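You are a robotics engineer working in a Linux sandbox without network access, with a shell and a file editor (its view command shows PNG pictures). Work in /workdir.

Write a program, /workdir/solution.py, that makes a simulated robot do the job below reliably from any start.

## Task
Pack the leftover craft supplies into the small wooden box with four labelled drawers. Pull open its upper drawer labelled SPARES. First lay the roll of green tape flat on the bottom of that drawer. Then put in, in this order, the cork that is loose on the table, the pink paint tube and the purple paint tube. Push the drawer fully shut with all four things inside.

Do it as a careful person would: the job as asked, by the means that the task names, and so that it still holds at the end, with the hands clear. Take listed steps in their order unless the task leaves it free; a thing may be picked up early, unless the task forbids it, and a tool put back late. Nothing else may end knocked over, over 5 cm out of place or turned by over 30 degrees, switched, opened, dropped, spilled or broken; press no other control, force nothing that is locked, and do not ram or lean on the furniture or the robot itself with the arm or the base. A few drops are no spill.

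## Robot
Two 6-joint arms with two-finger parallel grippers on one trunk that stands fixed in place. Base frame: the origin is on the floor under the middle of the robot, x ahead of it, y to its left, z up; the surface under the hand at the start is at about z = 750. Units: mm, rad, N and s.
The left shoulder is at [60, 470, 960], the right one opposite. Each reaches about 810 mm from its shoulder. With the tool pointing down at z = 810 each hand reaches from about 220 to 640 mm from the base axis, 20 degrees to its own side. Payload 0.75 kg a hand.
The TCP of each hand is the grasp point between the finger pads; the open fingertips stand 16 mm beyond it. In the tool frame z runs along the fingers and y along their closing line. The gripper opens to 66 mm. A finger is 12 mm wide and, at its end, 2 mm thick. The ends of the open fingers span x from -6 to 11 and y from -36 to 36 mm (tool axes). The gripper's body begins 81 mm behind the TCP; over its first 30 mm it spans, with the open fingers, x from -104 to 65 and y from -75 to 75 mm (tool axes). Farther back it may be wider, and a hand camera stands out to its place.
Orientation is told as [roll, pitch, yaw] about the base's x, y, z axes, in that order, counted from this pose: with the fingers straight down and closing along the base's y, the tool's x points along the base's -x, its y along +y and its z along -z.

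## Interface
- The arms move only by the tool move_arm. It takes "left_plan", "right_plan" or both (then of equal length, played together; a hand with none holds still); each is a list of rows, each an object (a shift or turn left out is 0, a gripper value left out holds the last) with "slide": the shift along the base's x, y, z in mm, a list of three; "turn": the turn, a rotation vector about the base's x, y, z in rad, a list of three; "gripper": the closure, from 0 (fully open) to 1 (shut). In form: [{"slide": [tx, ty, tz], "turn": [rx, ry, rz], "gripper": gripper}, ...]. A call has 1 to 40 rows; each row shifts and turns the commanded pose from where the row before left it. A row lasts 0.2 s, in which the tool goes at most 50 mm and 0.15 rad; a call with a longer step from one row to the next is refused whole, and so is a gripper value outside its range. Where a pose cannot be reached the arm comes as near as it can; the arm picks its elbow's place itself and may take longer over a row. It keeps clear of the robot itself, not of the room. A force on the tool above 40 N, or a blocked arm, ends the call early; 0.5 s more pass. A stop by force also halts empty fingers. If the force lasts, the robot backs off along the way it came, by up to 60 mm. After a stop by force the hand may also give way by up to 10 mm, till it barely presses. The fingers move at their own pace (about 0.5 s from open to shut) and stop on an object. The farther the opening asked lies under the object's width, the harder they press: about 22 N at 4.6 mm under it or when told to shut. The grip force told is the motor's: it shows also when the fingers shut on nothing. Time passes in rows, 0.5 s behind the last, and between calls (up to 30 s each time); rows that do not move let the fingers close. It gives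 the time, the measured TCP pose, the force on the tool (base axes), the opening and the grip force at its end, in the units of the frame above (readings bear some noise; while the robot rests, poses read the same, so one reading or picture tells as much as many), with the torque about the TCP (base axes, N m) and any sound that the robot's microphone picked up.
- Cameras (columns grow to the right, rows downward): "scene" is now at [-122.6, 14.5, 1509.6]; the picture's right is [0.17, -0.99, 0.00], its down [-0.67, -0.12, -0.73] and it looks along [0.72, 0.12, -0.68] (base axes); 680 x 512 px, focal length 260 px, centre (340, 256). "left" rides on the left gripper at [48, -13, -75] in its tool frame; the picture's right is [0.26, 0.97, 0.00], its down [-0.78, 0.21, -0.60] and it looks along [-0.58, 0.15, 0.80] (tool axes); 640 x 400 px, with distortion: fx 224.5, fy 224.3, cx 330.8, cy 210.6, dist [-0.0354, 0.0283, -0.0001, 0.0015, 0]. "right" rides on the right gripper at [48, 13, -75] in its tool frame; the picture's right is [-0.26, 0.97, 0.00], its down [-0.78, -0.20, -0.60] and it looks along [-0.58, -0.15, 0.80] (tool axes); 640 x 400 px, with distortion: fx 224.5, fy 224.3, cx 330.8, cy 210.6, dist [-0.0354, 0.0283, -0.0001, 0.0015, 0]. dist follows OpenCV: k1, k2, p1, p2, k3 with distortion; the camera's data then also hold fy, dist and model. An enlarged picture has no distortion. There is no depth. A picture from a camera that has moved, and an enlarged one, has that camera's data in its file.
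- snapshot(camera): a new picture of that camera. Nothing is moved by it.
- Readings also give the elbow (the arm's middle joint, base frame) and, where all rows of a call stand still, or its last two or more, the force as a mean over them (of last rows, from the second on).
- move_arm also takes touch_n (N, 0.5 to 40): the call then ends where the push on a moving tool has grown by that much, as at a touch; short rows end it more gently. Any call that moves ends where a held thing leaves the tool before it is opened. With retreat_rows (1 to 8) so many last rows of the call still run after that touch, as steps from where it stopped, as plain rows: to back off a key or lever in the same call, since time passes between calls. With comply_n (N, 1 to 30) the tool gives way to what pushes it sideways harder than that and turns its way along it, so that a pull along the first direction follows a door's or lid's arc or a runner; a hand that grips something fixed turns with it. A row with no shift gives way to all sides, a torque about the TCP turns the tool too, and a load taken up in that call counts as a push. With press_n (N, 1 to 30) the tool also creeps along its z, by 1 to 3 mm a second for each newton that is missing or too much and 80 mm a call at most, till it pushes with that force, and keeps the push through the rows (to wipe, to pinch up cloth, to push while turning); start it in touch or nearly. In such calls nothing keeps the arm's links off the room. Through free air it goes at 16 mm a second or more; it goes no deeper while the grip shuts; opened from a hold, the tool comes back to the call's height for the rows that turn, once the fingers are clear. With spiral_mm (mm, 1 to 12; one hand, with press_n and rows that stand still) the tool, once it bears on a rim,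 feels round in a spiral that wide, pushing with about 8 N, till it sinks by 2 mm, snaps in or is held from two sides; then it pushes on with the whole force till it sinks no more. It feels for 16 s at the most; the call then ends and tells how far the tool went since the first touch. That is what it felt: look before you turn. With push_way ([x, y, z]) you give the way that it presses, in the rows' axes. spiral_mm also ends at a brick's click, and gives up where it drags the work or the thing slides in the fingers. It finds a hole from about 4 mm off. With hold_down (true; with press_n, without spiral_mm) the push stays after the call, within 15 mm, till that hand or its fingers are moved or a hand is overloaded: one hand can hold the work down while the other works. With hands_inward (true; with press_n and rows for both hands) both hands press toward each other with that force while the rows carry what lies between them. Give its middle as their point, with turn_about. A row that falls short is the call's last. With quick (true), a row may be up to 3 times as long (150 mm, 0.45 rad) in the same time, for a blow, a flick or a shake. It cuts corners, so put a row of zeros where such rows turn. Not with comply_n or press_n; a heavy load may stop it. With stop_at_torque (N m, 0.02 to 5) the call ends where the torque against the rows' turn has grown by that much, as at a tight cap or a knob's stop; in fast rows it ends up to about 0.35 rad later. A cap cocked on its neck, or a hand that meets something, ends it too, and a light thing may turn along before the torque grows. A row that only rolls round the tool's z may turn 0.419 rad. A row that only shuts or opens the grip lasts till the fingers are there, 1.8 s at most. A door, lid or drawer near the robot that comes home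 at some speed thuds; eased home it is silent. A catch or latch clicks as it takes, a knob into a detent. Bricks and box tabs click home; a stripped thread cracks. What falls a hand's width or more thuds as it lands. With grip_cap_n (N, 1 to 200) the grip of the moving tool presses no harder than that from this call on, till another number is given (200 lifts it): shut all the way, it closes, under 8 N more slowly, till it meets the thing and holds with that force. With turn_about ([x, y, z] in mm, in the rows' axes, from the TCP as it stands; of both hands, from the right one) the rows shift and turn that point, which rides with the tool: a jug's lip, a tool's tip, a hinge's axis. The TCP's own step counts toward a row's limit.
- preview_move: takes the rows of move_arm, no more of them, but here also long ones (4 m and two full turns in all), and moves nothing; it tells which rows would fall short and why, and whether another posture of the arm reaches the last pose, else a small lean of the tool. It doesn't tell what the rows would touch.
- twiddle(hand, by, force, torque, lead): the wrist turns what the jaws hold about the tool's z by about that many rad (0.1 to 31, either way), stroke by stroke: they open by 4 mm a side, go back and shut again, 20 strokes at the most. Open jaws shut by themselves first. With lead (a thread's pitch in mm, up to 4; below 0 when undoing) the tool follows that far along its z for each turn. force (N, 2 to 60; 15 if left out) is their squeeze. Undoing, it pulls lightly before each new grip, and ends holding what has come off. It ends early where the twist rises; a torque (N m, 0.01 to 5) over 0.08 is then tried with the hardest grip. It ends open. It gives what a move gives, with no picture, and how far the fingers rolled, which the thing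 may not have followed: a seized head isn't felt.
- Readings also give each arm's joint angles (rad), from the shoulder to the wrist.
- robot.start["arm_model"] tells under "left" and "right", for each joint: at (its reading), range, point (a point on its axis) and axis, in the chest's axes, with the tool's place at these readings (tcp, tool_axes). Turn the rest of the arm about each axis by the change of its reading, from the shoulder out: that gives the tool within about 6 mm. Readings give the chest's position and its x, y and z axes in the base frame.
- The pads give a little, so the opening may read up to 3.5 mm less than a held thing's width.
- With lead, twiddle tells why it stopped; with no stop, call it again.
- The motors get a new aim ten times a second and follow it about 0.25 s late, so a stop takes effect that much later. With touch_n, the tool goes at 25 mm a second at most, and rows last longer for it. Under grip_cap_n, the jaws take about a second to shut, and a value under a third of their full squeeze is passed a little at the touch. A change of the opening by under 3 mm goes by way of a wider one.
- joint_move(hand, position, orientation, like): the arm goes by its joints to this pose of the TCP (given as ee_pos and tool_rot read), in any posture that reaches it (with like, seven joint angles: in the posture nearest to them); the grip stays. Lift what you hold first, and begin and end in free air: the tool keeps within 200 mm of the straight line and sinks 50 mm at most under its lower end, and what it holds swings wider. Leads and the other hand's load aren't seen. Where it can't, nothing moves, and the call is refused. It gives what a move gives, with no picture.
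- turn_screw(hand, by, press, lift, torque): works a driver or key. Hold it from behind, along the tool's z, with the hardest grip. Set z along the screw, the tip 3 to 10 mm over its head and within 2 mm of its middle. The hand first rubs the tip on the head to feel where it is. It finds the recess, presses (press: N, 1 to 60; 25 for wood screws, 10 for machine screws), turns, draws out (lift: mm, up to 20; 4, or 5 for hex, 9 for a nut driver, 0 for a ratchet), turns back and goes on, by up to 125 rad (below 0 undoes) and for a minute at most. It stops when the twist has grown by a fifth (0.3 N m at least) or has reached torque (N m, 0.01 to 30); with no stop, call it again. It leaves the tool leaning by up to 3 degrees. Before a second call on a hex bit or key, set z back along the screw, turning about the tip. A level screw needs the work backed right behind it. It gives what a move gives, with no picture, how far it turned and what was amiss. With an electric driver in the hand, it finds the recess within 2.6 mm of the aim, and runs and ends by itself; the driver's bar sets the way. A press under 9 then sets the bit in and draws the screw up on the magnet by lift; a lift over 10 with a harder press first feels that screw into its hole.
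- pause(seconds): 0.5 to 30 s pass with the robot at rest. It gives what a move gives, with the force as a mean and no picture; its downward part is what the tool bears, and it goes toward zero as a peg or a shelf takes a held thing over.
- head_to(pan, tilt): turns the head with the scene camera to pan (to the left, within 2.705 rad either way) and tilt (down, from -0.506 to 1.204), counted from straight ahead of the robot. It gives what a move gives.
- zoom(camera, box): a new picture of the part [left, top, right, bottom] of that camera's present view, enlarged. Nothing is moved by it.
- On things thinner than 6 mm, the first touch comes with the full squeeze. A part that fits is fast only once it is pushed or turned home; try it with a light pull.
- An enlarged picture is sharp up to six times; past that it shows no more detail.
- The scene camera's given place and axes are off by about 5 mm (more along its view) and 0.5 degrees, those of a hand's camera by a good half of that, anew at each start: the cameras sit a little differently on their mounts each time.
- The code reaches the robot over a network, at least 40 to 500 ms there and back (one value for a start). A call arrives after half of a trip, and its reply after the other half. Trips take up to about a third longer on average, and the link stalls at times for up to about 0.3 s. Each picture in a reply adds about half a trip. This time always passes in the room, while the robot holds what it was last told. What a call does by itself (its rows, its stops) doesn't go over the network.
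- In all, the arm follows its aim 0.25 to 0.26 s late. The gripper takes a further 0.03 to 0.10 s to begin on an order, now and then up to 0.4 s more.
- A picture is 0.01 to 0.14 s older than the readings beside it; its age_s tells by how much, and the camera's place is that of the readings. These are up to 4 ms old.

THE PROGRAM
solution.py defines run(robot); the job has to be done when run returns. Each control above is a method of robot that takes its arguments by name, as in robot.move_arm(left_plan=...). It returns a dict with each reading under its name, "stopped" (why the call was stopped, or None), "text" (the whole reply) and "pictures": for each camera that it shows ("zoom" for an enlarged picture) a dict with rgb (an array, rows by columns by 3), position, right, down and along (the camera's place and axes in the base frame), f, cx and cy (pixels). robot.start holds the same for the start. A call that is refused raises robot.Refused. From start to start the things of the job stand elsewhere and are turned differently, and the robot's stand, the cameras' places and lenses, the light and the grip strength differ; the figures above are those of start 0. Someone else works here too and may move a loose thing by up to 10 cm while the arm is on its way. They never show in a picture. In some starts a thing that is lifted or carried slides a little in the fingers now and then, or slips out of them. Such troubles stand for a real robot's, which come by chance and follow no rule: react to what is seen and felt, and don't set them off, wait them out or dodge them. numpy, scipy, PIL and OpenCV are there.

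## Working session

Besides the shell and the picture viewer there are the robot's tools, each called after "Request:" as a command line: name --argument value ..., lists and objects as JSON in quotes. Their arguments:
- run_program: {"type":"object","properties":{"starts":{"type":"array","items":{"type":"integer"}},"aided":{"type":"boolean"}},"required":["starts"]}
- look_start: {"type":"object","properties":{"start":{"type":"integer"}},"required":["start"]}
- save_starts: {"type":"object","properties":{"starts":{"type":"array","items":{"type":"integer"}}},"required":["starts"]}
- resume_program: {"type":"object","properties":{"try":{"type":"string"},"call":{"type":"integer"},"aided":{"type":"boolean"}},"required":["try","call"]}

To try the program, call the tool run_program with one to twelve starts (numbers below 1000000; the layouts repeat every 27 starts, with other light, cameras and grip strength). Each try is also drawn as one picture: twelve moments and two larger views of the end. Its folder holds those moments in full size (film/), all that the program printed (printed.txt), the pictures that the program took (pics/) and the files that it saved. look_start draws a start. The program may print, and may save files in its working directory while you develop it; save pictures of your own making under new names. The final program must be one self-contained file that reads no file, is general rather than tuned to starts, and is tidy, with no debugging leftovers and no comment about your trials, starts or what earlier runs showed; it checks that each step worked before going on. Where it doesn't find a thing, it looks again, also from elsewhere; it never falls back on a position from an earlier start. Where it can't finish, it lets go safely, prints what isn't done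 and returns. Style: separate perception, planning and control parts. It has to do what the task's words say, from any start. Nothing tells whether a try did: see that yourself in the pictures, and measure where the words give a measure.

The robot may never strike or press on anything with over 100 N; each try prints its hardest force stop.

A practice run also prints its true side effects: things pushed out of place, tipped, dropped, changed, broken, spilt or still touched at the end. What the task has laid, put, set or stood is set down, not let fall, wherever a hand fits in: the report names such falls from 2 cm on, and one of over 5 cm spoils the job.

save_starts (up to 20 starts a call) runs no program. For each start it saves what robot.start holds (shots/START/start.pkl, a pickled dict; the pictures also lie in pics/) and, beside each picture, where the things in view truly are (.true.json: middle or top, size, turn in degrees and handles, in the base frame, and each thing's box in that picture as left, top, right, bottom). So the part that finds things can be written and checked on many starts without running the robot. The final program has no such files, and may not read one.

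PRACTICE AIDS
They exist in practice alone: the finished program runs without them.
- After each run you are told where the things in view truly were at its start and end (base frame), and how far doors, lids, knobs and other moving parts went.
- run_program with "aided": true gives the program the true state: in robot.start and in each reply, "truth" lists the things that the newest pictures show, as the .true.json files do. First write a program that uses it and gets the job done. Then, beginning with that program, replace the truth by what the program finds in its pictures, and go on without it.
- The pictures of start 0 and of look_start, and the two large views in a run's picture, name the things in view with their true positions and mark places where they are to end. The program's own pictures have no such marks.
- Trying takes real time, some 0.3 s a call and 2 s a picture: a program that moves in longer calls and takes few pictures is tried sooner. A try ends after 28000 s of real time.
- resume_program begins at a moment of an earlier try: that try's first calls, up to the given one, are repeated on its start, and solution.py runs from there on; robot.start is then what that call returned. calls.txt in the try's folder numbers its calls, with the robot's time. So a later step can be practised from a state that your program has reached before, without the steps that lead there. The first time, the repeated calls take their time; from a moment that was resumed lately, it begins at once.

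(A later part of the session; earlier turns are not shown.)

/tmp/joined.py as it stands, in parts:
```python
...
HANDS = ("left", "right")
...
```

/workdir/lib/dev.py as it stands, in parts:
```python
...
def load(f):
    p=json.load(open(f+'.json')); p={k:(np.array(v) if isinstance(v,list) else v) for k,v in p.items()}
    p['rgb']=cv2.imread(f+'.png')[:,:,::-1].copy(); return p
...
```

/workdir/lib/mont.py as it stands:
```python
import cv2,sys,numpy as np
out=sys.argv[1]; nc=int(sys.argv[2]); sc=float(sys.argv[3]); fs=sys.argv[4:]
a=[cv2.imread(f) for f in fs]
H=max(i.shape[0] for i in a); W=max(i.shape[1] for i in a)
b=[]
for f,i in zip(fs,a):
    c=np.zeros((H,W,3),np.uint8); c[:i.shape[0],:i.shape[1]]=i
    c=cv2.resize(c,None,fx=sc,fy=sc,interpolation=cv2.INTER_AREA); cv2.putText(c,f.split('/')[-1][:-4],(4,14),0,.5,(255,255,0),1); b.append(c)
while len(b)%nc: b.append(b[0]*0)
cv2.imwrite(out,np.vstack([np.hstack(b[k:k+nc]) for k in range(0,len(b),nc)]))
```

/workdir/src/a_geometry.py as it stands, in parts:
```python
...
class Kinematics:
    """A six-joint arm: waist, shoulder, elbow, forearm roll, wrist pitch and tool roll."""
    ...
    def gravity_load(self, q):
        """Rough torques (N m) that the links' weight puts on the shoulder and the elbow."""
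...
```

```bash
cd /workdir; cat src/b_models.py; cat src/c_vision.py; cat lib/dev.py
```

```text
# =================================================================================================
# Shapes of the chest, the supplies and the gripper
# =================================================================================================

TABLE_LEVEL = 750.0
CHEST_HALF_WIDTH, CHEST_DEPTH, CHEST_HEIGHT = 105, 140, 170
CELLS = grid((51, -51), (126, 44))
CELL_HALF, FRONT_HALF = np.array([48.0, 38.0]), np.array([45.0, 35.5])
LABEL_SHIFT, LABEL_HALF = np.array([0, 18.5]), np.array([23.1, 7.2])
KNOB_OUT, KNOB_DROP, KNOB_RADIUS = 16.0, 9.5, 9.0


# =================================================================================================
# Perception: pictures and edge fitting
# =================================================================================================

class View:
    """A picture with its lens and the camera's pose."""

    def __init__(self, picture):
        axes = np.column_stack([picture["right"], picture["down"], picture["along"]])
        self.frame = pose(picture["position"], Rotation.from_matrix(axes).as_matrix())
        self.rgb = np.ascontiguousarray(picture["rgb"])
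        self.focal = np.array([picture["f"], picture.get("fy", picture["f"])])
        self.centre = np.array([picture["cx"], picture["cy"]])
        self.dist = np.array(picture["dist"], float) if "dist" in picture else np.zeros(5)
        self.size = np.array(self.rgb.shape[1::-1])
        self.hidden = np.zeros(self.rgb.shape[:2], np.uint8)
        luma = self.rgb @ np.array([0.35, 0.5, 0.15], np.float32)
        self.light = np.log(cv2.GaussianBlur(luma, (0, 0), 0.7) + 15)

    def placed(self, frame):
        other = copy.copy(self)
        other.frame = frame
        return other

    def project(self, points):
        """Pixels of points; those beside or behind the camera land far outside the picture."""
        local = (np.asarray(points, float) - self.frame[:3, 3]) @ self.frame[:3, :3]
        depth = np.maximum(local[..., 2], 0.4 * norm(local[..., :2], axis=-1) + 1e-6)
        x, y = local[..., 0] / depth, local[..., 1] / depth
        k1, k2, p1, p2, k3 = self.dist
        r2 = x * x + y * y
        gain = 1 + r2 * (k1 + r2 * (k2 + r2 * k3))
        bent = np.stack([x * gain + 2 * p1 * x * y + p2 * (r2 + 2 * x * x),
                         y * gain + p1 * (r2 + 2 * y * y) + 2 * p2 * x * y], -1)
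        return self.centre + self.focal * bent

    def on_level(self, pixel, height):
        """Where the ray through a pixel meets the level plane at that height."""
        flat = ((np.asarray(pixel, float) - self.centre) / self.focal).reshape(1, 1, 2)
        ray = self.frame[:3, :3] @ np.append(cv2.undistortPoints(flat, np.eye(3), self.dist), 1)
        return self.frame[:3, 3] + ray * (height - self.frame[2, 3]) / ray[2]

    def shows(self, pixels, border=4):
        inside = np.all((pixels >= border) & (pixels < self.size - border), axis=-1)
        return inside & (sample(self.hidden, pixels, order=0) == 0)

    def hide(self, solids, margin=4):
        """Marks the pixels covered by convex solids as telling nothing."""
        cover = np.zeros_like(self.hidden)
        for corners in solids:
            cv2.fillConvexPoly(cover, cv2.convexHull(self.project(corners).astype(np.int32)), 1)
        kernel = np.ones((2 * margin + 1,) * 2, np.uint8)
        self.hidden = self.hidden | cv2.dilate(cover, kernel)

    def rectify(self, image, origin, across, down, shape):
        """The image as it lies on a plane, and where on that plane it is known."""
        rows, columns = np.indices(shape)[..., None]
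        pixels = self.project(origin + columns * across + rows * down).astype(np.float32)
        return cv2.remap(image, pixels, None, cv2.INTER_LINEAR), self.shows(pixels, 1)


def sample(image, pixels, order=1):
    return ndimage.map_coordinates(image, [pixels[..., 1], pixels[..., 0]], order=order,
                                   mode="nearest")


class Outline(namedtuple("Outline", "points along brighter")):
    """Points on edges, each with the edge's direction and the way to its brighter side."""

    @classmethod
    def line(cls, start, end, brighter, spacing=4.0):
        start, end = np.array(start, float), np.array(end, float)
        count = max(2, int(norm(end - start) / spacing))
        points = start + (np.arange(count)[:, None] + 0.5) / count * (end - start)
        return cls(points, np.tile(unit(end - start), (count, 1)), np.tile(brighter, (count, 1)))

    @classmethod
    def join(cls, outlines):
        return cls(*map(np.concatenate, zip(*outlines)))

    def moved(self, frame):
        rot = frame[:3, :3].T
        return Outline(apply(frame, self.points), self.along @ rot, self.brighter @ rot)

    def seen_by(self, view):
        """Pixels of the points, and unit normals there that point to the brighter side."""
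        pixels = view.project(self.points)
        normals = unit((view.project(self.points + self.along) - pixels)[:, ::-1] * [1, -1])
        side = np.sum(normals * (view.project(self.points + self.brighter) - pixels), axis=1)
        return pixels, normals * np.sign(side)[:, None]


def contrast(view, pixels, normals, reach=1.0):
    return (sample(view.light, pixels + normals * reach)
            - sample(view.light, pixels - normals * reach))


def best_shift(view, outline, shifts, reach):
    """The shift of an outline that suits the picture best, and its mean contrast there."""
    normals = outline.seen_by(view)[1]
    pixels = view.project(outline.points + shifts[:, None])
    steps = np.clip(contrast(view, pixels, normals, reach), -0.4, 0.4) * view.shows(pixels)
    scores = steps.mean(axis=1)
    return shifts[scores.argmax()], scores.max()


Fit = namedtuple("Fit", "frame covariance matched share")


def fit_camera(view, outline, spread, radii):
    """Moves a camera, within a spread (mm, rad) of its pose, until the outline lies on edges."""
    spread = np.repeat(spread, 3)
    change = np.zeros(6)
    for radius in radii:
        placed = view.placed(view.frame @ twist(change))
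        pixels, normals = outline.seen_by(placed)
        offsets = np.arange(-radius, radius + 0.1, 0.25)
        profile = contrast(view, pixels[:, None] + normals[:, None] * offsets[:, None],
                           normals[:, None], 0.75)
        peak = profile.argmax(axis=1)
        visible = view.shows(pixels)
        found = visible & (profile.max(axis=1) > 0.06) & (peak > 0) & (peak < len(offsets) - 1)
        if found.sum() < 25:
            return None
        targets = (pixels + normals * offsets[peak][:, None])[found]

        def misfit(change):
            seen = view.placed(view.frame @ twist(change)).project(outline.points[found])
            return np.sum((seen - targets) * normals[found], axis=1) / 0.5

        solved = least_squares(lambda c: np.append(misfit(c), c / spread), change,
                               loss="soft_l1", x_scale=spread)
        change = solved.x
    matched = int(np.sum(np.abs(misfit(change)) < 2.5))
    return Fit(view.frame @ twist(change), 4 * np.linalg.inv(solved.jac.T @ solved.jac), matched,
               matched / visible.sum())


# =================================================================================================
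# Perception: the fingers and the chest
# =================================================================================================

def finger_outline(opening):
    lines = []
    for side in (np.array([1, 1, 1]), np.array([1, -1, 1])):
        def at(x, y, z):
            return np.array([x, opening / 2 + y, z]) * side
        lines += [Outline.line(at(0.2, 0, 16), at(6.9, 0, 16), Z, 1.1),
                  Outline.line(at(-2.2, 0.3, 13), at(-14.6, 3.7, -22), -X, 3),
                  Outline.line(at(9.1, 4.4, 12), at(15.4, 16.8, -19), X, 3)]
    return Outline.join(lines)


def find_mount(view, opening):
    """Where a hand camera truly sits in the tool frame, from how it sees the fingers."""
    outline = finger_outline(opening)
    steps = np.arange(-9, 9.1, 1.5)
    shift, _ = best_shift(view, outline, grid(steps, steps, steps), 2.5)
    fit = fit_camera(view.placed(shifted(view.frame, -shift)), outline, (4, deg(0.2)), (4, 2, 2))
    return fit.frame if fit and fit.share > 0.6 else None


def panel_outline(centre, half_size, sense):
    """The border of a rectangle on the chest's front; with sense 1 it is brighter inside."""
    (y, z), (wide, high) = centre, half_size
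    lines = []
    for s in (-1, 1):
        lines += [Outline.line((0, y + s * wide, z - high + 2), (0, y + s * wide, z + high - 2),
                               -s * sense * Y, min(6, high / 3)),
                  Outline.line((0, y - wide + 2, z + s * high), (0, y + wide - 2, z + s * high),
                               -s * sense * Z, 6)]
    return Outline.join(lines)


def drawer_outline(cell):
    return Outline.join([panel_outline(cell, FRONT_HALF, 1),
                         panel_outline(cell + LABEL_SHIFT, LABEL_HALF, 1)])


def chest_outline(without=None):
    cells = [cell for cell in CELLS if without is None or not np.allclose(cell, without)]
    return Outline.join([drawer_outline(cell) for cell in cells]
                        + [panel_outline(cell, CELL_HALF, -1) for cell in cells])


def front_pattern():
    """A sketch of the chest's front at 1 px a mm: dark gaps, light labels and dark knobs."""
    z, y = np.mgrid[CHEST_HEIGHT:0:-1, CHEST_HALF_WIDTH:-CHEST_HALF_WIDTH:-1]
    pattern = np.zeros(y.shape, np.float32)
    for cell in CELLS:
        for centre, half, tone in ((cell, CELL_HALF, -1), (cell, FRONT_HALF, 0),
                                   (cell + LABEL_SHIFT, LABEL_HALF, 0.35)):
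            pattern[(abs(y - centre[0]) < half[0]) & (abs(z - centre[1]) < half[1])] = tone
    return band_pass(pattern, np.ones(pattern.shape, bool))


def band_pass(image, known):
    weight = known.astype(np.float32)

    def blur(sigma):
        return (cv2.GaussianBlur(image * weight, (0, 0), sigma)
                / (cv2.GaussianBlur(weight, (0, 0), sigma) + 1e-3))

    return (blur(1.8) - blur(7)) * weight


def match_front(view, chest, reach_y, reach_z):
    """How far off a supposed pose, in the plane of its front, the chest shows; and how clearly."""
    corner = apply(chest, (0, CHEST_HALF_WIDTH + reach_y, CHEST_HEIGHT + reach_z))
    shape = (CHEST_HEIGHT + 2 * reach_z, 2 * (CHEST_HALF_WIDTH + reach_y))
    flat = band_pass(*view.rectify(view.light, corner, -chest[:3, 1], -Z, shape))
    scores = cv2.matchTemplate(flat, front_pattern(), cv2.TM_CCORR_NORMED)
    row, column = np.unravel_index(scores.argmax(), scores.shape)
    return chest[:3, 1] * (reach_y - column) + Z * (reach_z - row), scores.max()


def search_chest(view, level, depths, side, reach):
    """The rough pose of the chest on a table at that level, or None."""
    best, best_score = None, 0.25
    for x, yaw in grid(depths, deg([0, -12, 12, -24, 24])):
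        guess = flat_pose(x, side, level, yaw)
        shift, score = match_front(view, guess, reach, 30)
        if score > best_score:
            middle = guess[:3, 3] + shift + Z * CHEST_HEIGHT / 2
            foot = view.on_level(view.project(middle), level + CHEST_HEIGHT / 2)
            best, best_score = flat_pose(foot[0], foot[1], level, yaw), score
    return best


def lettering(ink):
    """The inked part of a picture, stretched to a standard size."""
    rows, columns = np.nonzero(ink > 0.5 * ink.max())
    word = ink[rows.min():rows.max() + 1, columns.min():columns.max() + 1].astype(np.float32)
    word = cv2.GaussianBlur(cv2.resize(word, (120, 24), interpolation=cv2.INTER_AREA), (0, 0), 1.5)
    return (word - word.mean()) / (word.std() + 1e-6)


def label_likeness(view, cell, word):
    """How much the label of a drawer looks like a word (up to 1)."""
    half = LABEL_HALF - 1.7
    corner = np.append(0, cell + LABEL_SHIFT + half)
    shape = (int(8 * half[1]), int(8 * half[0]))
    label, _ = view.rectify(view.light, corner, -Y / 4, -Z / 4, shape)
    printed = np.zeros((90, 60 * len(word)), np.uint8)
    cv2.putText(printed, word, (10, 65), cv2.FONT_HERSHEY_SIMPLEX, 2, 255, 7)
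    ink = np.maximum(np.percentile(label, 85) - label, 0) + 1e-6
    return float(np.mean(lettering(ink) * lettering(printed)))

import glob,sys,pickle,json
_src=''.join(open(f).read() for f in sorted(glob.glob('/workdir/src/*.py')))
open('/tmp/joined.py','w').write(_src)
exec(compile(_src,'/tmp/joined.py','exec'))
np.set_printoptions(precision=2,suppress=True,linewidth=220)
def load(f):
    p=json.load(open(f+'.json')); p={k:(np.array(v) if isinstance(v,list) else v) for k,v in p.items()}
    p['rgb']=cv2.imread(f+'.png')[:,:,::-1].copy(); return p
def wr(f,im): cv2.imwrite(f,np.ascontiguousarray(im[:,:,::-1]))
def tile(ims,nc):
    H=max(i.shape[0] for i in ims); W=max(i.shape[1] for i in ims); b=[]
    for i in ims:
        c=np.zeros((H,W,3),np.uint8); c[:i.shape[0],:i.shape[1]]=i if i.ndim==3 else i[...,None]; b.append(c)
    while len(b)%nc: b.append(b[0]*0)
    return np.vstack([np.hstack(b[k:k+nc]) for k in range(0,len(b),nc)])
def gridim(im,res,step,a0=0,b0=0,sa=1,sb=1):
    im=im.copy(); o=im.copy()
    for k in range(0,int(im.shape[1]/res)+1,step):
        cv2.line(o,(int(k*res),0),(int(k*res),im.shape[0]),(0,255,255),1); cv2.putText(im,str(a0+sa*k),(int(k*res)+1,12),0,.38,(255,255,255),1)
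    for k in range(0,int(im.shape[0]/res)+1,step):
        cv2.line(o,(0,int(k*res)),(im.shape[1],int(k*res)),(0,255,255),1); cv2.putText(im,str(b0+sb*k),(1,int(k*res)-2),0,.38,(255,255,255),1)
    return cv2.addWeighted(im,.75,o,.25,0)
def reading(rd,h): return pose(rd[h+'_ee_pos'],Rotation.from_euler('xyz',rd[h+'_tool_rot']).as_matrix()@TOOL_DOWN)
```

```bash
cd /workdir; cat /tmp/exp.py; cat lib/base.py
```

```text
def toolrot(az,tilt,roll):
    z=np.array([np.sin(tilt)*np.cos(az),np.sin(tilt)*np.sin(az),-np.cos(tilt)])
    ax=np.cross([0,0,-1.],z); n=np.linalg.norm(ax)
    T=Rot.from_rotvec(ax/n*tilt).as_matrix() if n>1e-9 else np.eye(3)
    return T@Rot.from_rotvec([0,0,roll]).as_matrix()@R0
class Servo:
    def __init__(s,b,h): s.b=b; s.h=h; s.c=np.zeros(6); s.side=np.zeros(6); s.log=[]
    def half(s,q):
        t=torque(s.h,q); return np.array([2,2.8*t[1],1.6*t[2],3,4,3])/1000
    def move(s,p,R,step=20,tag=''):
        b,h=s.b,s.h; p0,Ra=b.pose(h); rv=Rot.from_matrix(R@Ra.T).as_rotvec()
        n=int(max(1,np.ceil(np.linalg.norm(p-p0)/step),np.ceil(np.linalg.norm(rv)/(step*.003))))
        qp=ik(h,p0,Ra); qs=qp.copy(); rows=[]; pc,Rc=b.cmd[h]; Q=[]; QC=[]
        for k in range(1,n+1):
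            q=ik(h,p0+(p-p0)*k/n,Rot.from_rotvec(rv*k/n).as_matrix()@Ra)
            s.side=np.clip(s.side+(q-qp)/np.array([.002,.0015,.004,.006,.006,.006]),-1,1); qp=q
            qc=q+s.c+s.half(q)*s.side; qc[2]=max(qc[2],.3); pn,Rn=fk(h,qc); Q.append(q); QC.append(qc)
            d=pn-pc; r=Rot.from_matrix(Rn@Rc.T).as_rotvec(); m=int(max(1,np.ceil(np.linalg.norm(d)/49),np.ceil(np.linalg.norm(r)/.145)))
            rows+=[{'slide':list(d/m),'turn':list(r/m)}]*m; pc,Rc=pn,Rn
        while rows:
            b.last=b.r.move_arm(**{h+'_plan':rows[:40]}); rows=rows[40:]
        b.cmd[h]=[pc,Rc]; T,Rt=b.pose(h); qm=ik(h,T,Rt)
        s.log.append(dict(h=h,tag=tag,qs=qs,Q=Q,QC=QC,qm=qm,side=s.side.copy(),c=s.c.copy(),F=b.last[h+'_force'],t=b.last['time_s'],stop=b.last['stopped'],j=b.last[h+'_joint angles']))
        s.c+=.6*(q-qm)*abs(s.side)
        print(h[0],tag,'d',(p-p0),'err',T-p,np.degrees(Rot.from_matrix(Rt@R.T).as_rotvec()),'q',(qm-q)*1000,'side',s.side,'F',b.last[h+'_force'],'el %.2f'%qm[2],b.last['stopped'] or '')
        return T-p
def run(robot):
    np.set_printoptions(precision=1,suppress=True,linewidth=250)
    b=Bot(robot); d=np.radians; rng=np.random.default_rng(int(abs(robot.start['left_ee_pos'][0])*10))
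    for k in b.cmd: b.cmd[k][1]=R0
    S={h:Servo(b,h) for h in b.cmd}; park={'left':np.array([300,420,1080.]),'right':np.array([300,-420,1080.])}
    for h in S: S[h].move(park[h],R0,40)
    for h,sg in(('left',1),('right',-1)):
        for P,R in(([350,220*sg,900],toolrot(d(-40*sg),d(10),d(-30*sg))),([440,-20*sg,980],toolrot(d(-50*sg),d(25),d(-50*sg))),([440,-50*sg,980],toolrot(d(-50*sg),d(27),d(20*sg)))):
            P=np.array(P,float); S[h].move(P,R,35,'far')
            for i in range(7):
                T=P+rng.uniform(-1,1,3)*[8,8,5]+[0,0,-40*(i%2)]
                e=S[h].move(T,R,10,'go')
                for k in range(3):
                    if np.linalg.norm(e)<1.2: break
                    e=S[h].move(T,R,10,'  fix')
        S[h].move(park[h],R0,40)
    pickle.dump(S['left'].log+S['right'].log,open('log.pkl','wb'))
import numpy as np, time, pickle
from scipy.spatial.transform import Rotation as Rot
R0=np.diag([-1.,1.,-1.])
def rotm(rpy): return Rot.from_euler('xyz',rpy).as_matrix()@R0
def frame(z,y):
    z=np.array(z,float); z/=np.linalg.norm(z); y=np.array(y,float); y-=z*(y@z); y/=np.linalg.norm(y)
    return np.c_[np.cross(y,z),y,z]
def proj(p,P):
    d=np.array(P)-p['position']; return p['cx']+p['f']*d@p['right']/(d@p['along']), p['cy']+p['f']*d@p['down']/(d@p['along'])
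class Bot:
    def __init__(s,robot):
        s.r=robot; s.last=robot.start; s.log=[]
        s.cmd={h:[np.array(s.last[h+'_ee_pos']),rotm(s.last[h+'_tool_rot'])] for h in('left','right')}
    def pose(s,h): return np.array(s.last[h+'_ee_pos']),rotm(s.last[h+'_tool_rot'])
    def go(s,h,p,R=None,grip=None,step=40,**kw):
        p0,Rr=s.cmd[h]; R=Rr if R is None else R; p=np.array(p,float)
        rv=Rot.from_matrix(R@Rr.T).as_rotvec(); n=int(max(1,np.ceil(np.linalg.norm(p-p0)/step),np.ceil(np.linalg.norm(rv)/0.12)))
        row={'slide':list((p-p0)/n),'turn':list(rv/n)}
        if grip is not None: row['gripper']=grip
        while n>0:
            s.last=s.r.move_arm(**{h+'_plan':[row]*min(n,40)},**kw); n-=40
        s.cmd[h]=[p,R]
        q,Q=s.pose(h)
        print(h,'cmd',p.round(1),'err',(q-p).round(1),np.degrees(Rot.from_matrix(Q@R.T).as_rotvec()).round(1),'F',s.last[h+'_force'],'w',s.last[h+'_gripper_width'],'q',s.last[h+'_joint angles'],s.last['stopped'])
        return s.last
    def keep(s,r,tag):
        for c,p in r['pictures'].items():
            s.log.append((tag,c,p,{k:v for k,v in s.last.items() if k not in('pictures','text')},{h:[a.copy() for a in v] for h,v in s.cmd.items()},r.get('truth')))
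            return p
    def snap(s,c,tag=''): return s.keep(s.r.snapshot(camera=c),tag)
    def zoom(s,p,P,half,tag='',cam='scene'):
        u,v=proj(p,P); return s.keep(s.r.zoom(camera=cam,box=[int(u-half),int(v-half*.753),int(u+half),int(v+half*.753)]),tag)
    def save(s): pickle.dump(s.log,open('log.pkl','wb'))
```

View /workdir/start0/pics/000_scene.png

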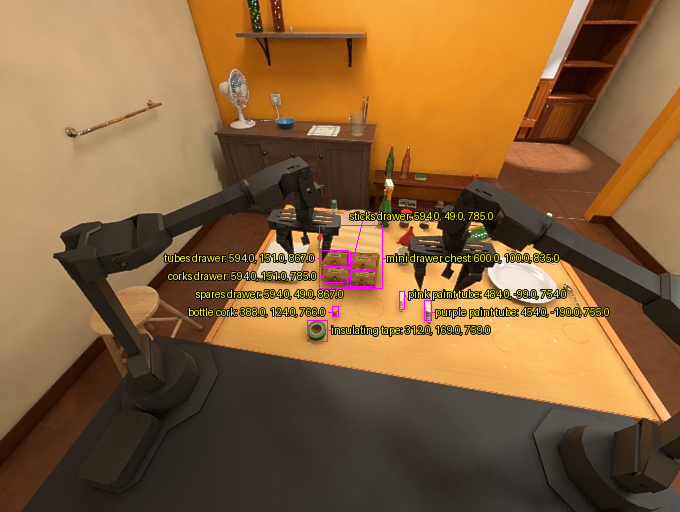

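```bash
cd /workdir; ls runs runs/004_start0/pics; python3 lib/mont.py view/m.png 2 1 runs/004_start0/pics/004_zoom.png runs/004_start0/pics/005_zoom.png runs/004_start0/pics/006_zoom.png; python3 - <<'E'
import pickle
s=pickle.load(open('shots/0/start.pkl','rb'))
print({k:v for k,v in s.items() if k not in('pictures','text')})
print({k:(v if k!='rgb' else v.shape) for k,v in s['pictures']['left'].items()})
E
cat shots/0/pics/000_scene.true.json | head -c 3000
```

```text
runs:
002_start1
004_start0
005_start0
006_start0
006_start13
006_start7
007_start7
008_start3
008_start9

runs/004_start0/pics:
000_left.json
000_left.png
000_right.json
000_right.png
000_scene.json
000_scene.png
003_scene.json
003_scene.png
004_zoom.json
004_zoom.png
005_zoom.json
005_zoom.png
006_zoom.json
006_zoom.png
007_zoom.json
007_zoom.png
{'stopped': None, 'time_s': 0.0, 'left_ee_pos': [312.4, 167.4, 1096.1], 'left_tool_rot': [0.009, 0.007, -0.002], 'left_force': [0.1, -0.8, 0.3], 'left_moment': [0.0, 0.02, -0.04], 'left_gripper_width': 66.2, 'left_gripper_force': 0.2, 'left_joint angles': [0.876, 0.138, 0.0, 1.278, 0.0, 1.738, 0.873], 'left_elbow': [123.6, 391.7, 1247.2], 'right_ee_pos': [263.7, -120.9, 1096.4], 'right_tool_rot': [-0.007, 0.003, 0.0], 'right_force': [-0.3, -0.4, -0.1], 'right_moment': [-0.05, 0.01, -0.04], 'right_gripper_width': 65.9, 'right_gripper_force': 0.1, 'right_joint angles': [1.044, 0.173, 0.0, 1.229, 0.0, 1.749, 1.042], 'right_elbow': [115.2, -375.9, 1244.4], 'chest position': [0.1, 0.0, 960.0], 'chest axes': [[1.0, -0.0002, 0.0], [0.0002, 1.0, 0.0], [0.0, 0.0, 1.0]], 'head pan, tilt': [0.171, 0.749], 'arm_model': {'left': {'at': [0.87528, 0.13718, 0.0, 1.27793, 0.0007, 1.73817, 0.87336], 'range': [[-3.05433, 3.05433], [-1.81514, 1.22173], [0.0, 0.0], [0.03491, 3.10669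], [-3.05433, 3.05433], [-1.8326, 2.19911], [-3.05433, 3.05433]], 'point': [[60.0, 470.0, -48.0], [60.0, 470.0, 0.0], [60.0, 470.0, 0.0], [124.1, 393.2, 289.0], [250.7, 241.5, 320.1], [314.0, 165.7, 335.6], [313.1, 166.6, 230.9]], 'axis': [[0.0, 0.0, -1.0], [0.7678, 0.6407, 0.0], [0.0, 0.0, 0.0], [0.7678, 0.6407, 0.0], [-0.633, 0.7585, -0.1552], [0.7678, 0.6407, -0.0006], [0.0079, -0.0085, 0.9999]], 'slides': [False, False, False, False, False, False, False], 'tcp': [312.5, 167.4, 135.9], 'tool_axes': [[-1.0, 0.0014, 0.0071], [0.0014, 1.0, 0.0085], [-0.0071, 0.0085, -0.9999]]}, 'right': {'at': [1.04301, 0.17279, 0.0, 1.22801, -0.00035, 1.74934, 1.04196], 'range': [[-3.05433, 3.05433], [-1.81514, 1.22173], [0.0, 0.0], [0.03491, 3.10669], [-3.05433, 3.05433], [-1.8326, 2.19911], [-3.05433, 3.05433]], 'point': [[60.0, -470.0, -48.1], [60.0, -470.0, 0.0], [60.0, -470.0, 0.0], [115.5, -374.8, 285.3], [214.8, -204.5, 319.1], [264.4, -119.3, 336.1], [264.0, -120.1, 231.3]], 'axis': [[0.0, 0.0, 1.0], [-0.8639, 0.5036, 0.0], [0.0, 0.0, 0.0], [-0.8639, 0.5036, 0.0], [0.4963, 0.8515, 0.1692], [-0.8639, 0.5037, -0.0004], [-0.004, -0.0076, -1.0]], 'slides': [False, False, False, False, False, False, False], 'tcp': [263.7, -120.9, 136.3], 'tool_axes': [[-1.0, -0.0003, 0.0032], [-0.0003, 1.0, -0.0076], [-0.0032, -0.0076, -1.0]]}}}
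{'position': array([ 264.7,  152.7, 1170.9]), 'right': array([-0.2542,  0.9671,  0.0098]), 'down': array([0.7803, 0.1991, 0.5929]), 'along': array([ 0.5714,  0.1583, -0.8052]), 'f': 224.5, 'cx': 330.8, 'cy': 210.6, 'fy': 224.3, 'dist': array([-0.0354,  0.0283, -0.0001,  0.0015,  0.    ]), 'model': 'radial', 'age_s': 0.047, 'rgb': (400, 640, 3)}
{"time_s": 0.0, "things": [{"name": "spares drawer", "centre": [594.0, 49.0, 867.0], "handles": [[514.0, 49.0, 866.0]], "moves": "slides", "axis": [-1.0, 0.0, 0.0], "now": 0.0, "shut_open": [0.0, 95.0], "box": [350, 253, 377, 271]}, {"name": "insulating tape", "centre": [312.0, 169.0, 759.0], "size": [62.0, 62.0, 19.0], "yaw": 24.0, "tilt": 0, "foot_top_z": [750.0, 769.0], "box": [307, 320, 327, 341]}, {"name": "bottle cork", "centre": [388.0, 124.0, 766.0], "size": [22.0, 22.0, 32.0], "yaw": -141.0, "tilt": 0, "foot_top_z": [750.0, 782.0], "box": [332, 306, 338, 316]}, {"name": "pink paint tube", "centre": [484.0, -99.0, 754.0], "size": [19.0, 13.0, 93.0], "yaw": -90.0, "tilt": 86, "foot_top_z": [744.0, 764.0], "box": [399, 291, 404, 309]}, {"name": "purple paint tube", "centre": [454.0, -190.0, 755.0], "size": [22.0, 15.0, 94.0], "yaw": -90.0, "tilt": 87, "foot_top_z": [745.0, 765.0], "box": [424, 300, 431, 320]}, {"name": "tubes drawer", "centre": [594.0, 151.0, 867.0], "handles": [[514.0, 151.0, 866.0]], "moves": "slides", "axis": [-1.0, 0.0, 0.0], "now": 0.0, "shut_open": [0.0, 95.0], "box": [321, 250, 348, 267]}, {"name": "purple paint tube cap", "centre": [409.0, -190.0, 758.0], "size": [13.0, 12.0, 10.0], "yaw": -90.0, "tilt": 87, "foot_top_z": [751.0, 764.0]}, {"name": "pink paint tube cap", "centre": [440.0, -99.0, 757.0], "size": [11.0, 11.0, 10.0], "yaw": -90.0, "tilt": 86, "foot_top_z": [751.0, 763.0]}, {"name": "mini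 drawer chest", "centre": [600.0, 100.0, 835.0], "size": [210.0, 140.0, 170.0], "yaw": -90.0, "tilt": 0, "foot_top_z": [750.0, 920.0], "box": [319, 225, 382, 288]}, {"name": "kitchen scale tare button", "centre": [522.0, 320.0, 769.0], "handles": [[522.0, 320.0, 771.0]], "moves": "slides", "axis": [0.0, 0.0, -1.0], "now": -0.0, "shut_open": [0.0, 2.0]}, {"name": "corks drawer", "centre": [594.0, 151.0, 785.0], "handles": [[514.0, 151.0, 785.0]], "moves": "slides", "axis": [-1.0, 0.0, 0.0], "now": 0.0, "shut_open": [0.0, 95.0], "box": [323, 266, 347, 282]}, {"name": "sticks drawer", "centre": [594.0, 49.0, 785.0], "handles": [[514.0, 49.0, 785.0]], "moves": "slides", "axis": [-1.0, 0.0, 0.0], "now": 0.0, "shut_open": [0.0, 95.0], "box": [350, 270, 375, 286]}]}
```

View /workdir/view/m.png

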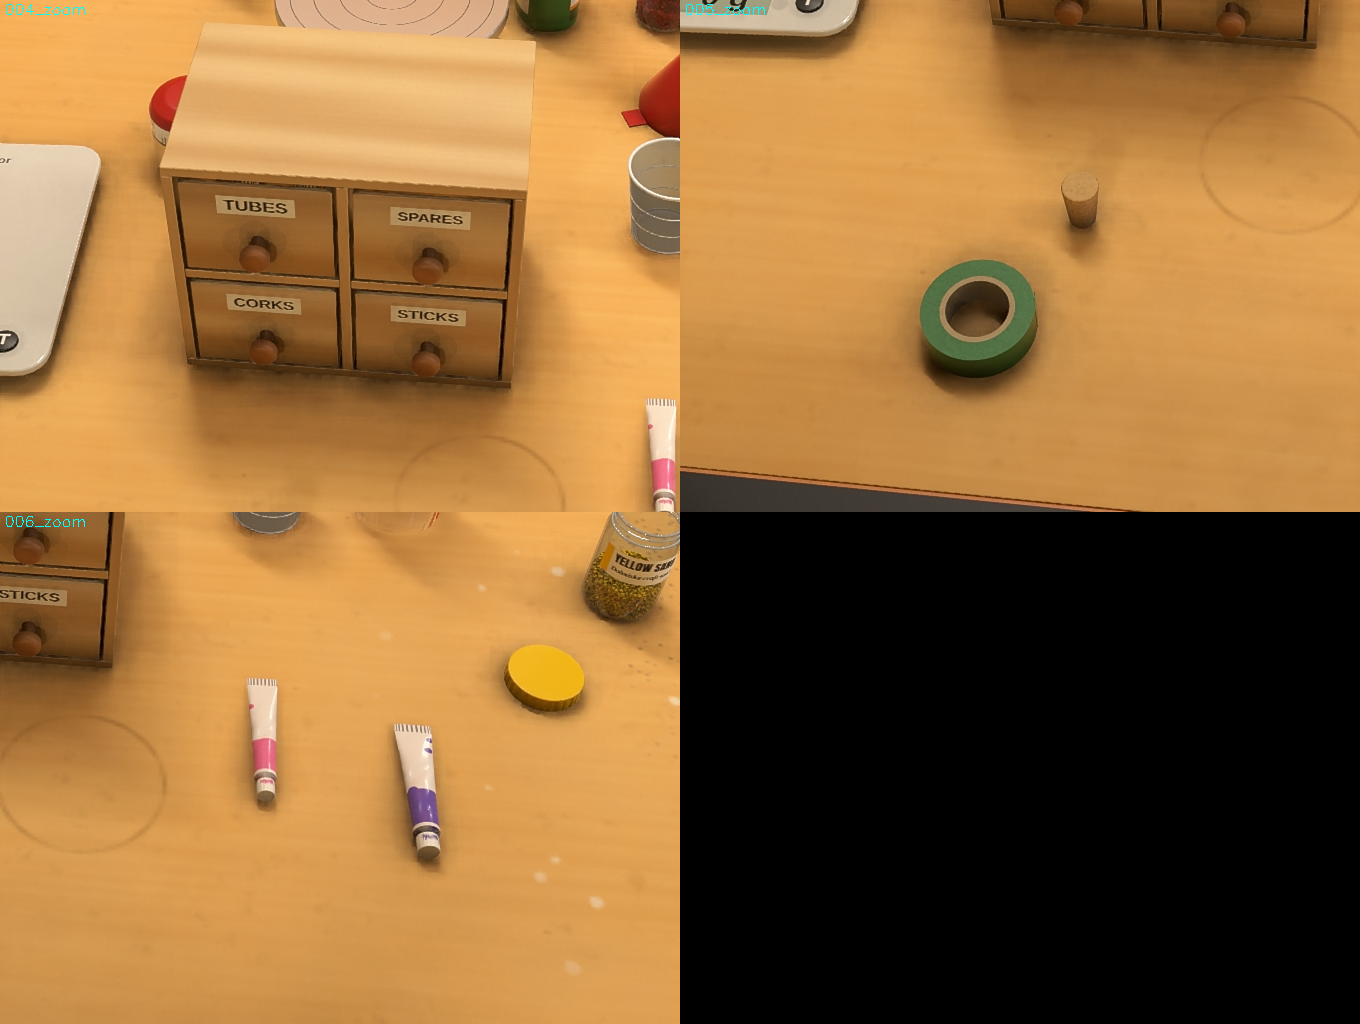

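```bash
cd /workdir; cat > /tmp/t.py <<'E'
exec(open('lib/dev.py').read())
s=pickle.load(open('shots/0/start.pkl','rb'))
K={h:Kinematics(s['arm_model'][h],np.array(s['chest position'])) for h in HANDS}
logs=[pickle.load(open(f'runs/008_start{k}/log.pkl','rb')) for k in (3,9)]
def lag(k,q):
    a,b=k.gravity_load(q)
    return np.array([0,10.4-4.7*a,-13.7+3.8*b,0,0,0])/1e3,np.array([2.4,12.2+1.35*a,6.5,2,4,2])/1e3
print([K['left'].gravity_load(e['qm']) for e in logs[0][:40:8]])
for g,g2 in((0,0),(.2,0),(.4,0),(.6,0),(.2,.1),(.3,.15),(.3,.3),(.4,.2),(.15,.15)):
    E=[]
    for L in logs:
        for h in HANDS:
            c=np.zeros(6);hh=np.zeros(6)
            for e in [e for e in L if e['h']==h]:
                ce,ha=lag(K[h],e['qm']); act=e['QC'][-1]-e['qm']
                moved=(abs(e['qm']-e['qs'])>.004)&(abs(e['side'])==1)
                err=(act-(ce+c+(ha+hh)*e['side']))
                E.append(np.where(moved,err,np.nan))
                c+=g*err*moved; hh+=g2*err*moved*e['side']
    print(g,g2,np.sqrt(np.nanmean(np.square(E),0))*1e3,c*1e3,hh*1e3)
E
python3 /tmp/t.py; cat runs/008_start3/calls.txt | head -5; grep -h " w " runs/00[4567]*/printed.txt | cut -c1-150 | awk '{for(i=1;i<=NF;i++) if($i=="w") print $(i+1)}' | sort -n | uniq -c | head -30
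```

```text
[(np.float64(2.4741617652359453), np.float64(3.475735343418541)), (np.float64(5.0879146118238125), np.float64(2.8607307381814273)), (np.float64(4.880903863297175), np.float64(3.061422495799694)), (np.float64(8.46656156127499), np.float64(3.707595202370416)), (np.float64(8.405998727783599), np.float64(3.7160806797903088))]
0 0 [ 4.39 15.13 12.87  7.48 12.86  9.75] [0. 0. 0. 0. 0. 0.] [0. 0. 0. 0. 0. 0.]
0.2 0 [3.56 6.58 9.15 6.87 8.03 7.15] [  1.86   9.56  -3.36  -1.02 -10.54   0.81] [0. 0. 0. 0. 0. 0.]
0.4 0 [3.47 6.02 9.38 6.41 7.56 6.53] [  3.21   7.22  -0.54  -1.54 -11.73   1.38] [0. 0. 0. 0. 0. 0.]
0.6 0 [3.49 5.93 9.76 6.13 7.69 6.45] [  5.15   5.12   1.96  -3.38 -12.79   3.4 ] [0. 0. 0. 0. 0. 0.]
0.2 0.1 [3.64 6.52 9.1  6.85 8.24 7.3 ] [  1.62   9.7   -3.55  -1.17 -10.26   0.41] [-1.54  2.99  0.45  2.16 -1.06 -1.71]
0.3 0.15 [3.6  6.16 9.33 6.72 7.93 6.95] [  1.94   8.52  -2.17  -1.01 -10.44   0.01] [-2.25  3.38  0.73  1.97 -1.69 -2.76]
0.3 0.3 [3.76 6.39 9.78 6.9  8.28 7.29] [  1.74   8.27  -2.35  -0.97 -10.93  -0.54] [-3.72  3.92  2.81  3.05 -1.91 -4.67]
0.4 0.2 [3.62 6.02 9.71 6.69 7.94 6.82] [  2.56   7.48  -0.82  -1.51 -10.83   0.2 ] [-2.83  3.52  1.1   1.69 -2.02 -3.66]
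0.15 0.15 [3.76 7.01 9.21 6.99 8.69 7.78] [ 1.47 10.28 -4.52 -1.51 -9.96  0.65] [-1.96  3.42  0.83  2.97 -1.38 -2.18]
1 2.2 s move_arm
2 4.5 s move_arm
3 6.9 s move_arm
4 8.3 s move_arm
5 9.9 s move_arm
      3 0.2
     35 65.9
     17 66.1
     17 66.2
     17 66.3
     16 66.4
```

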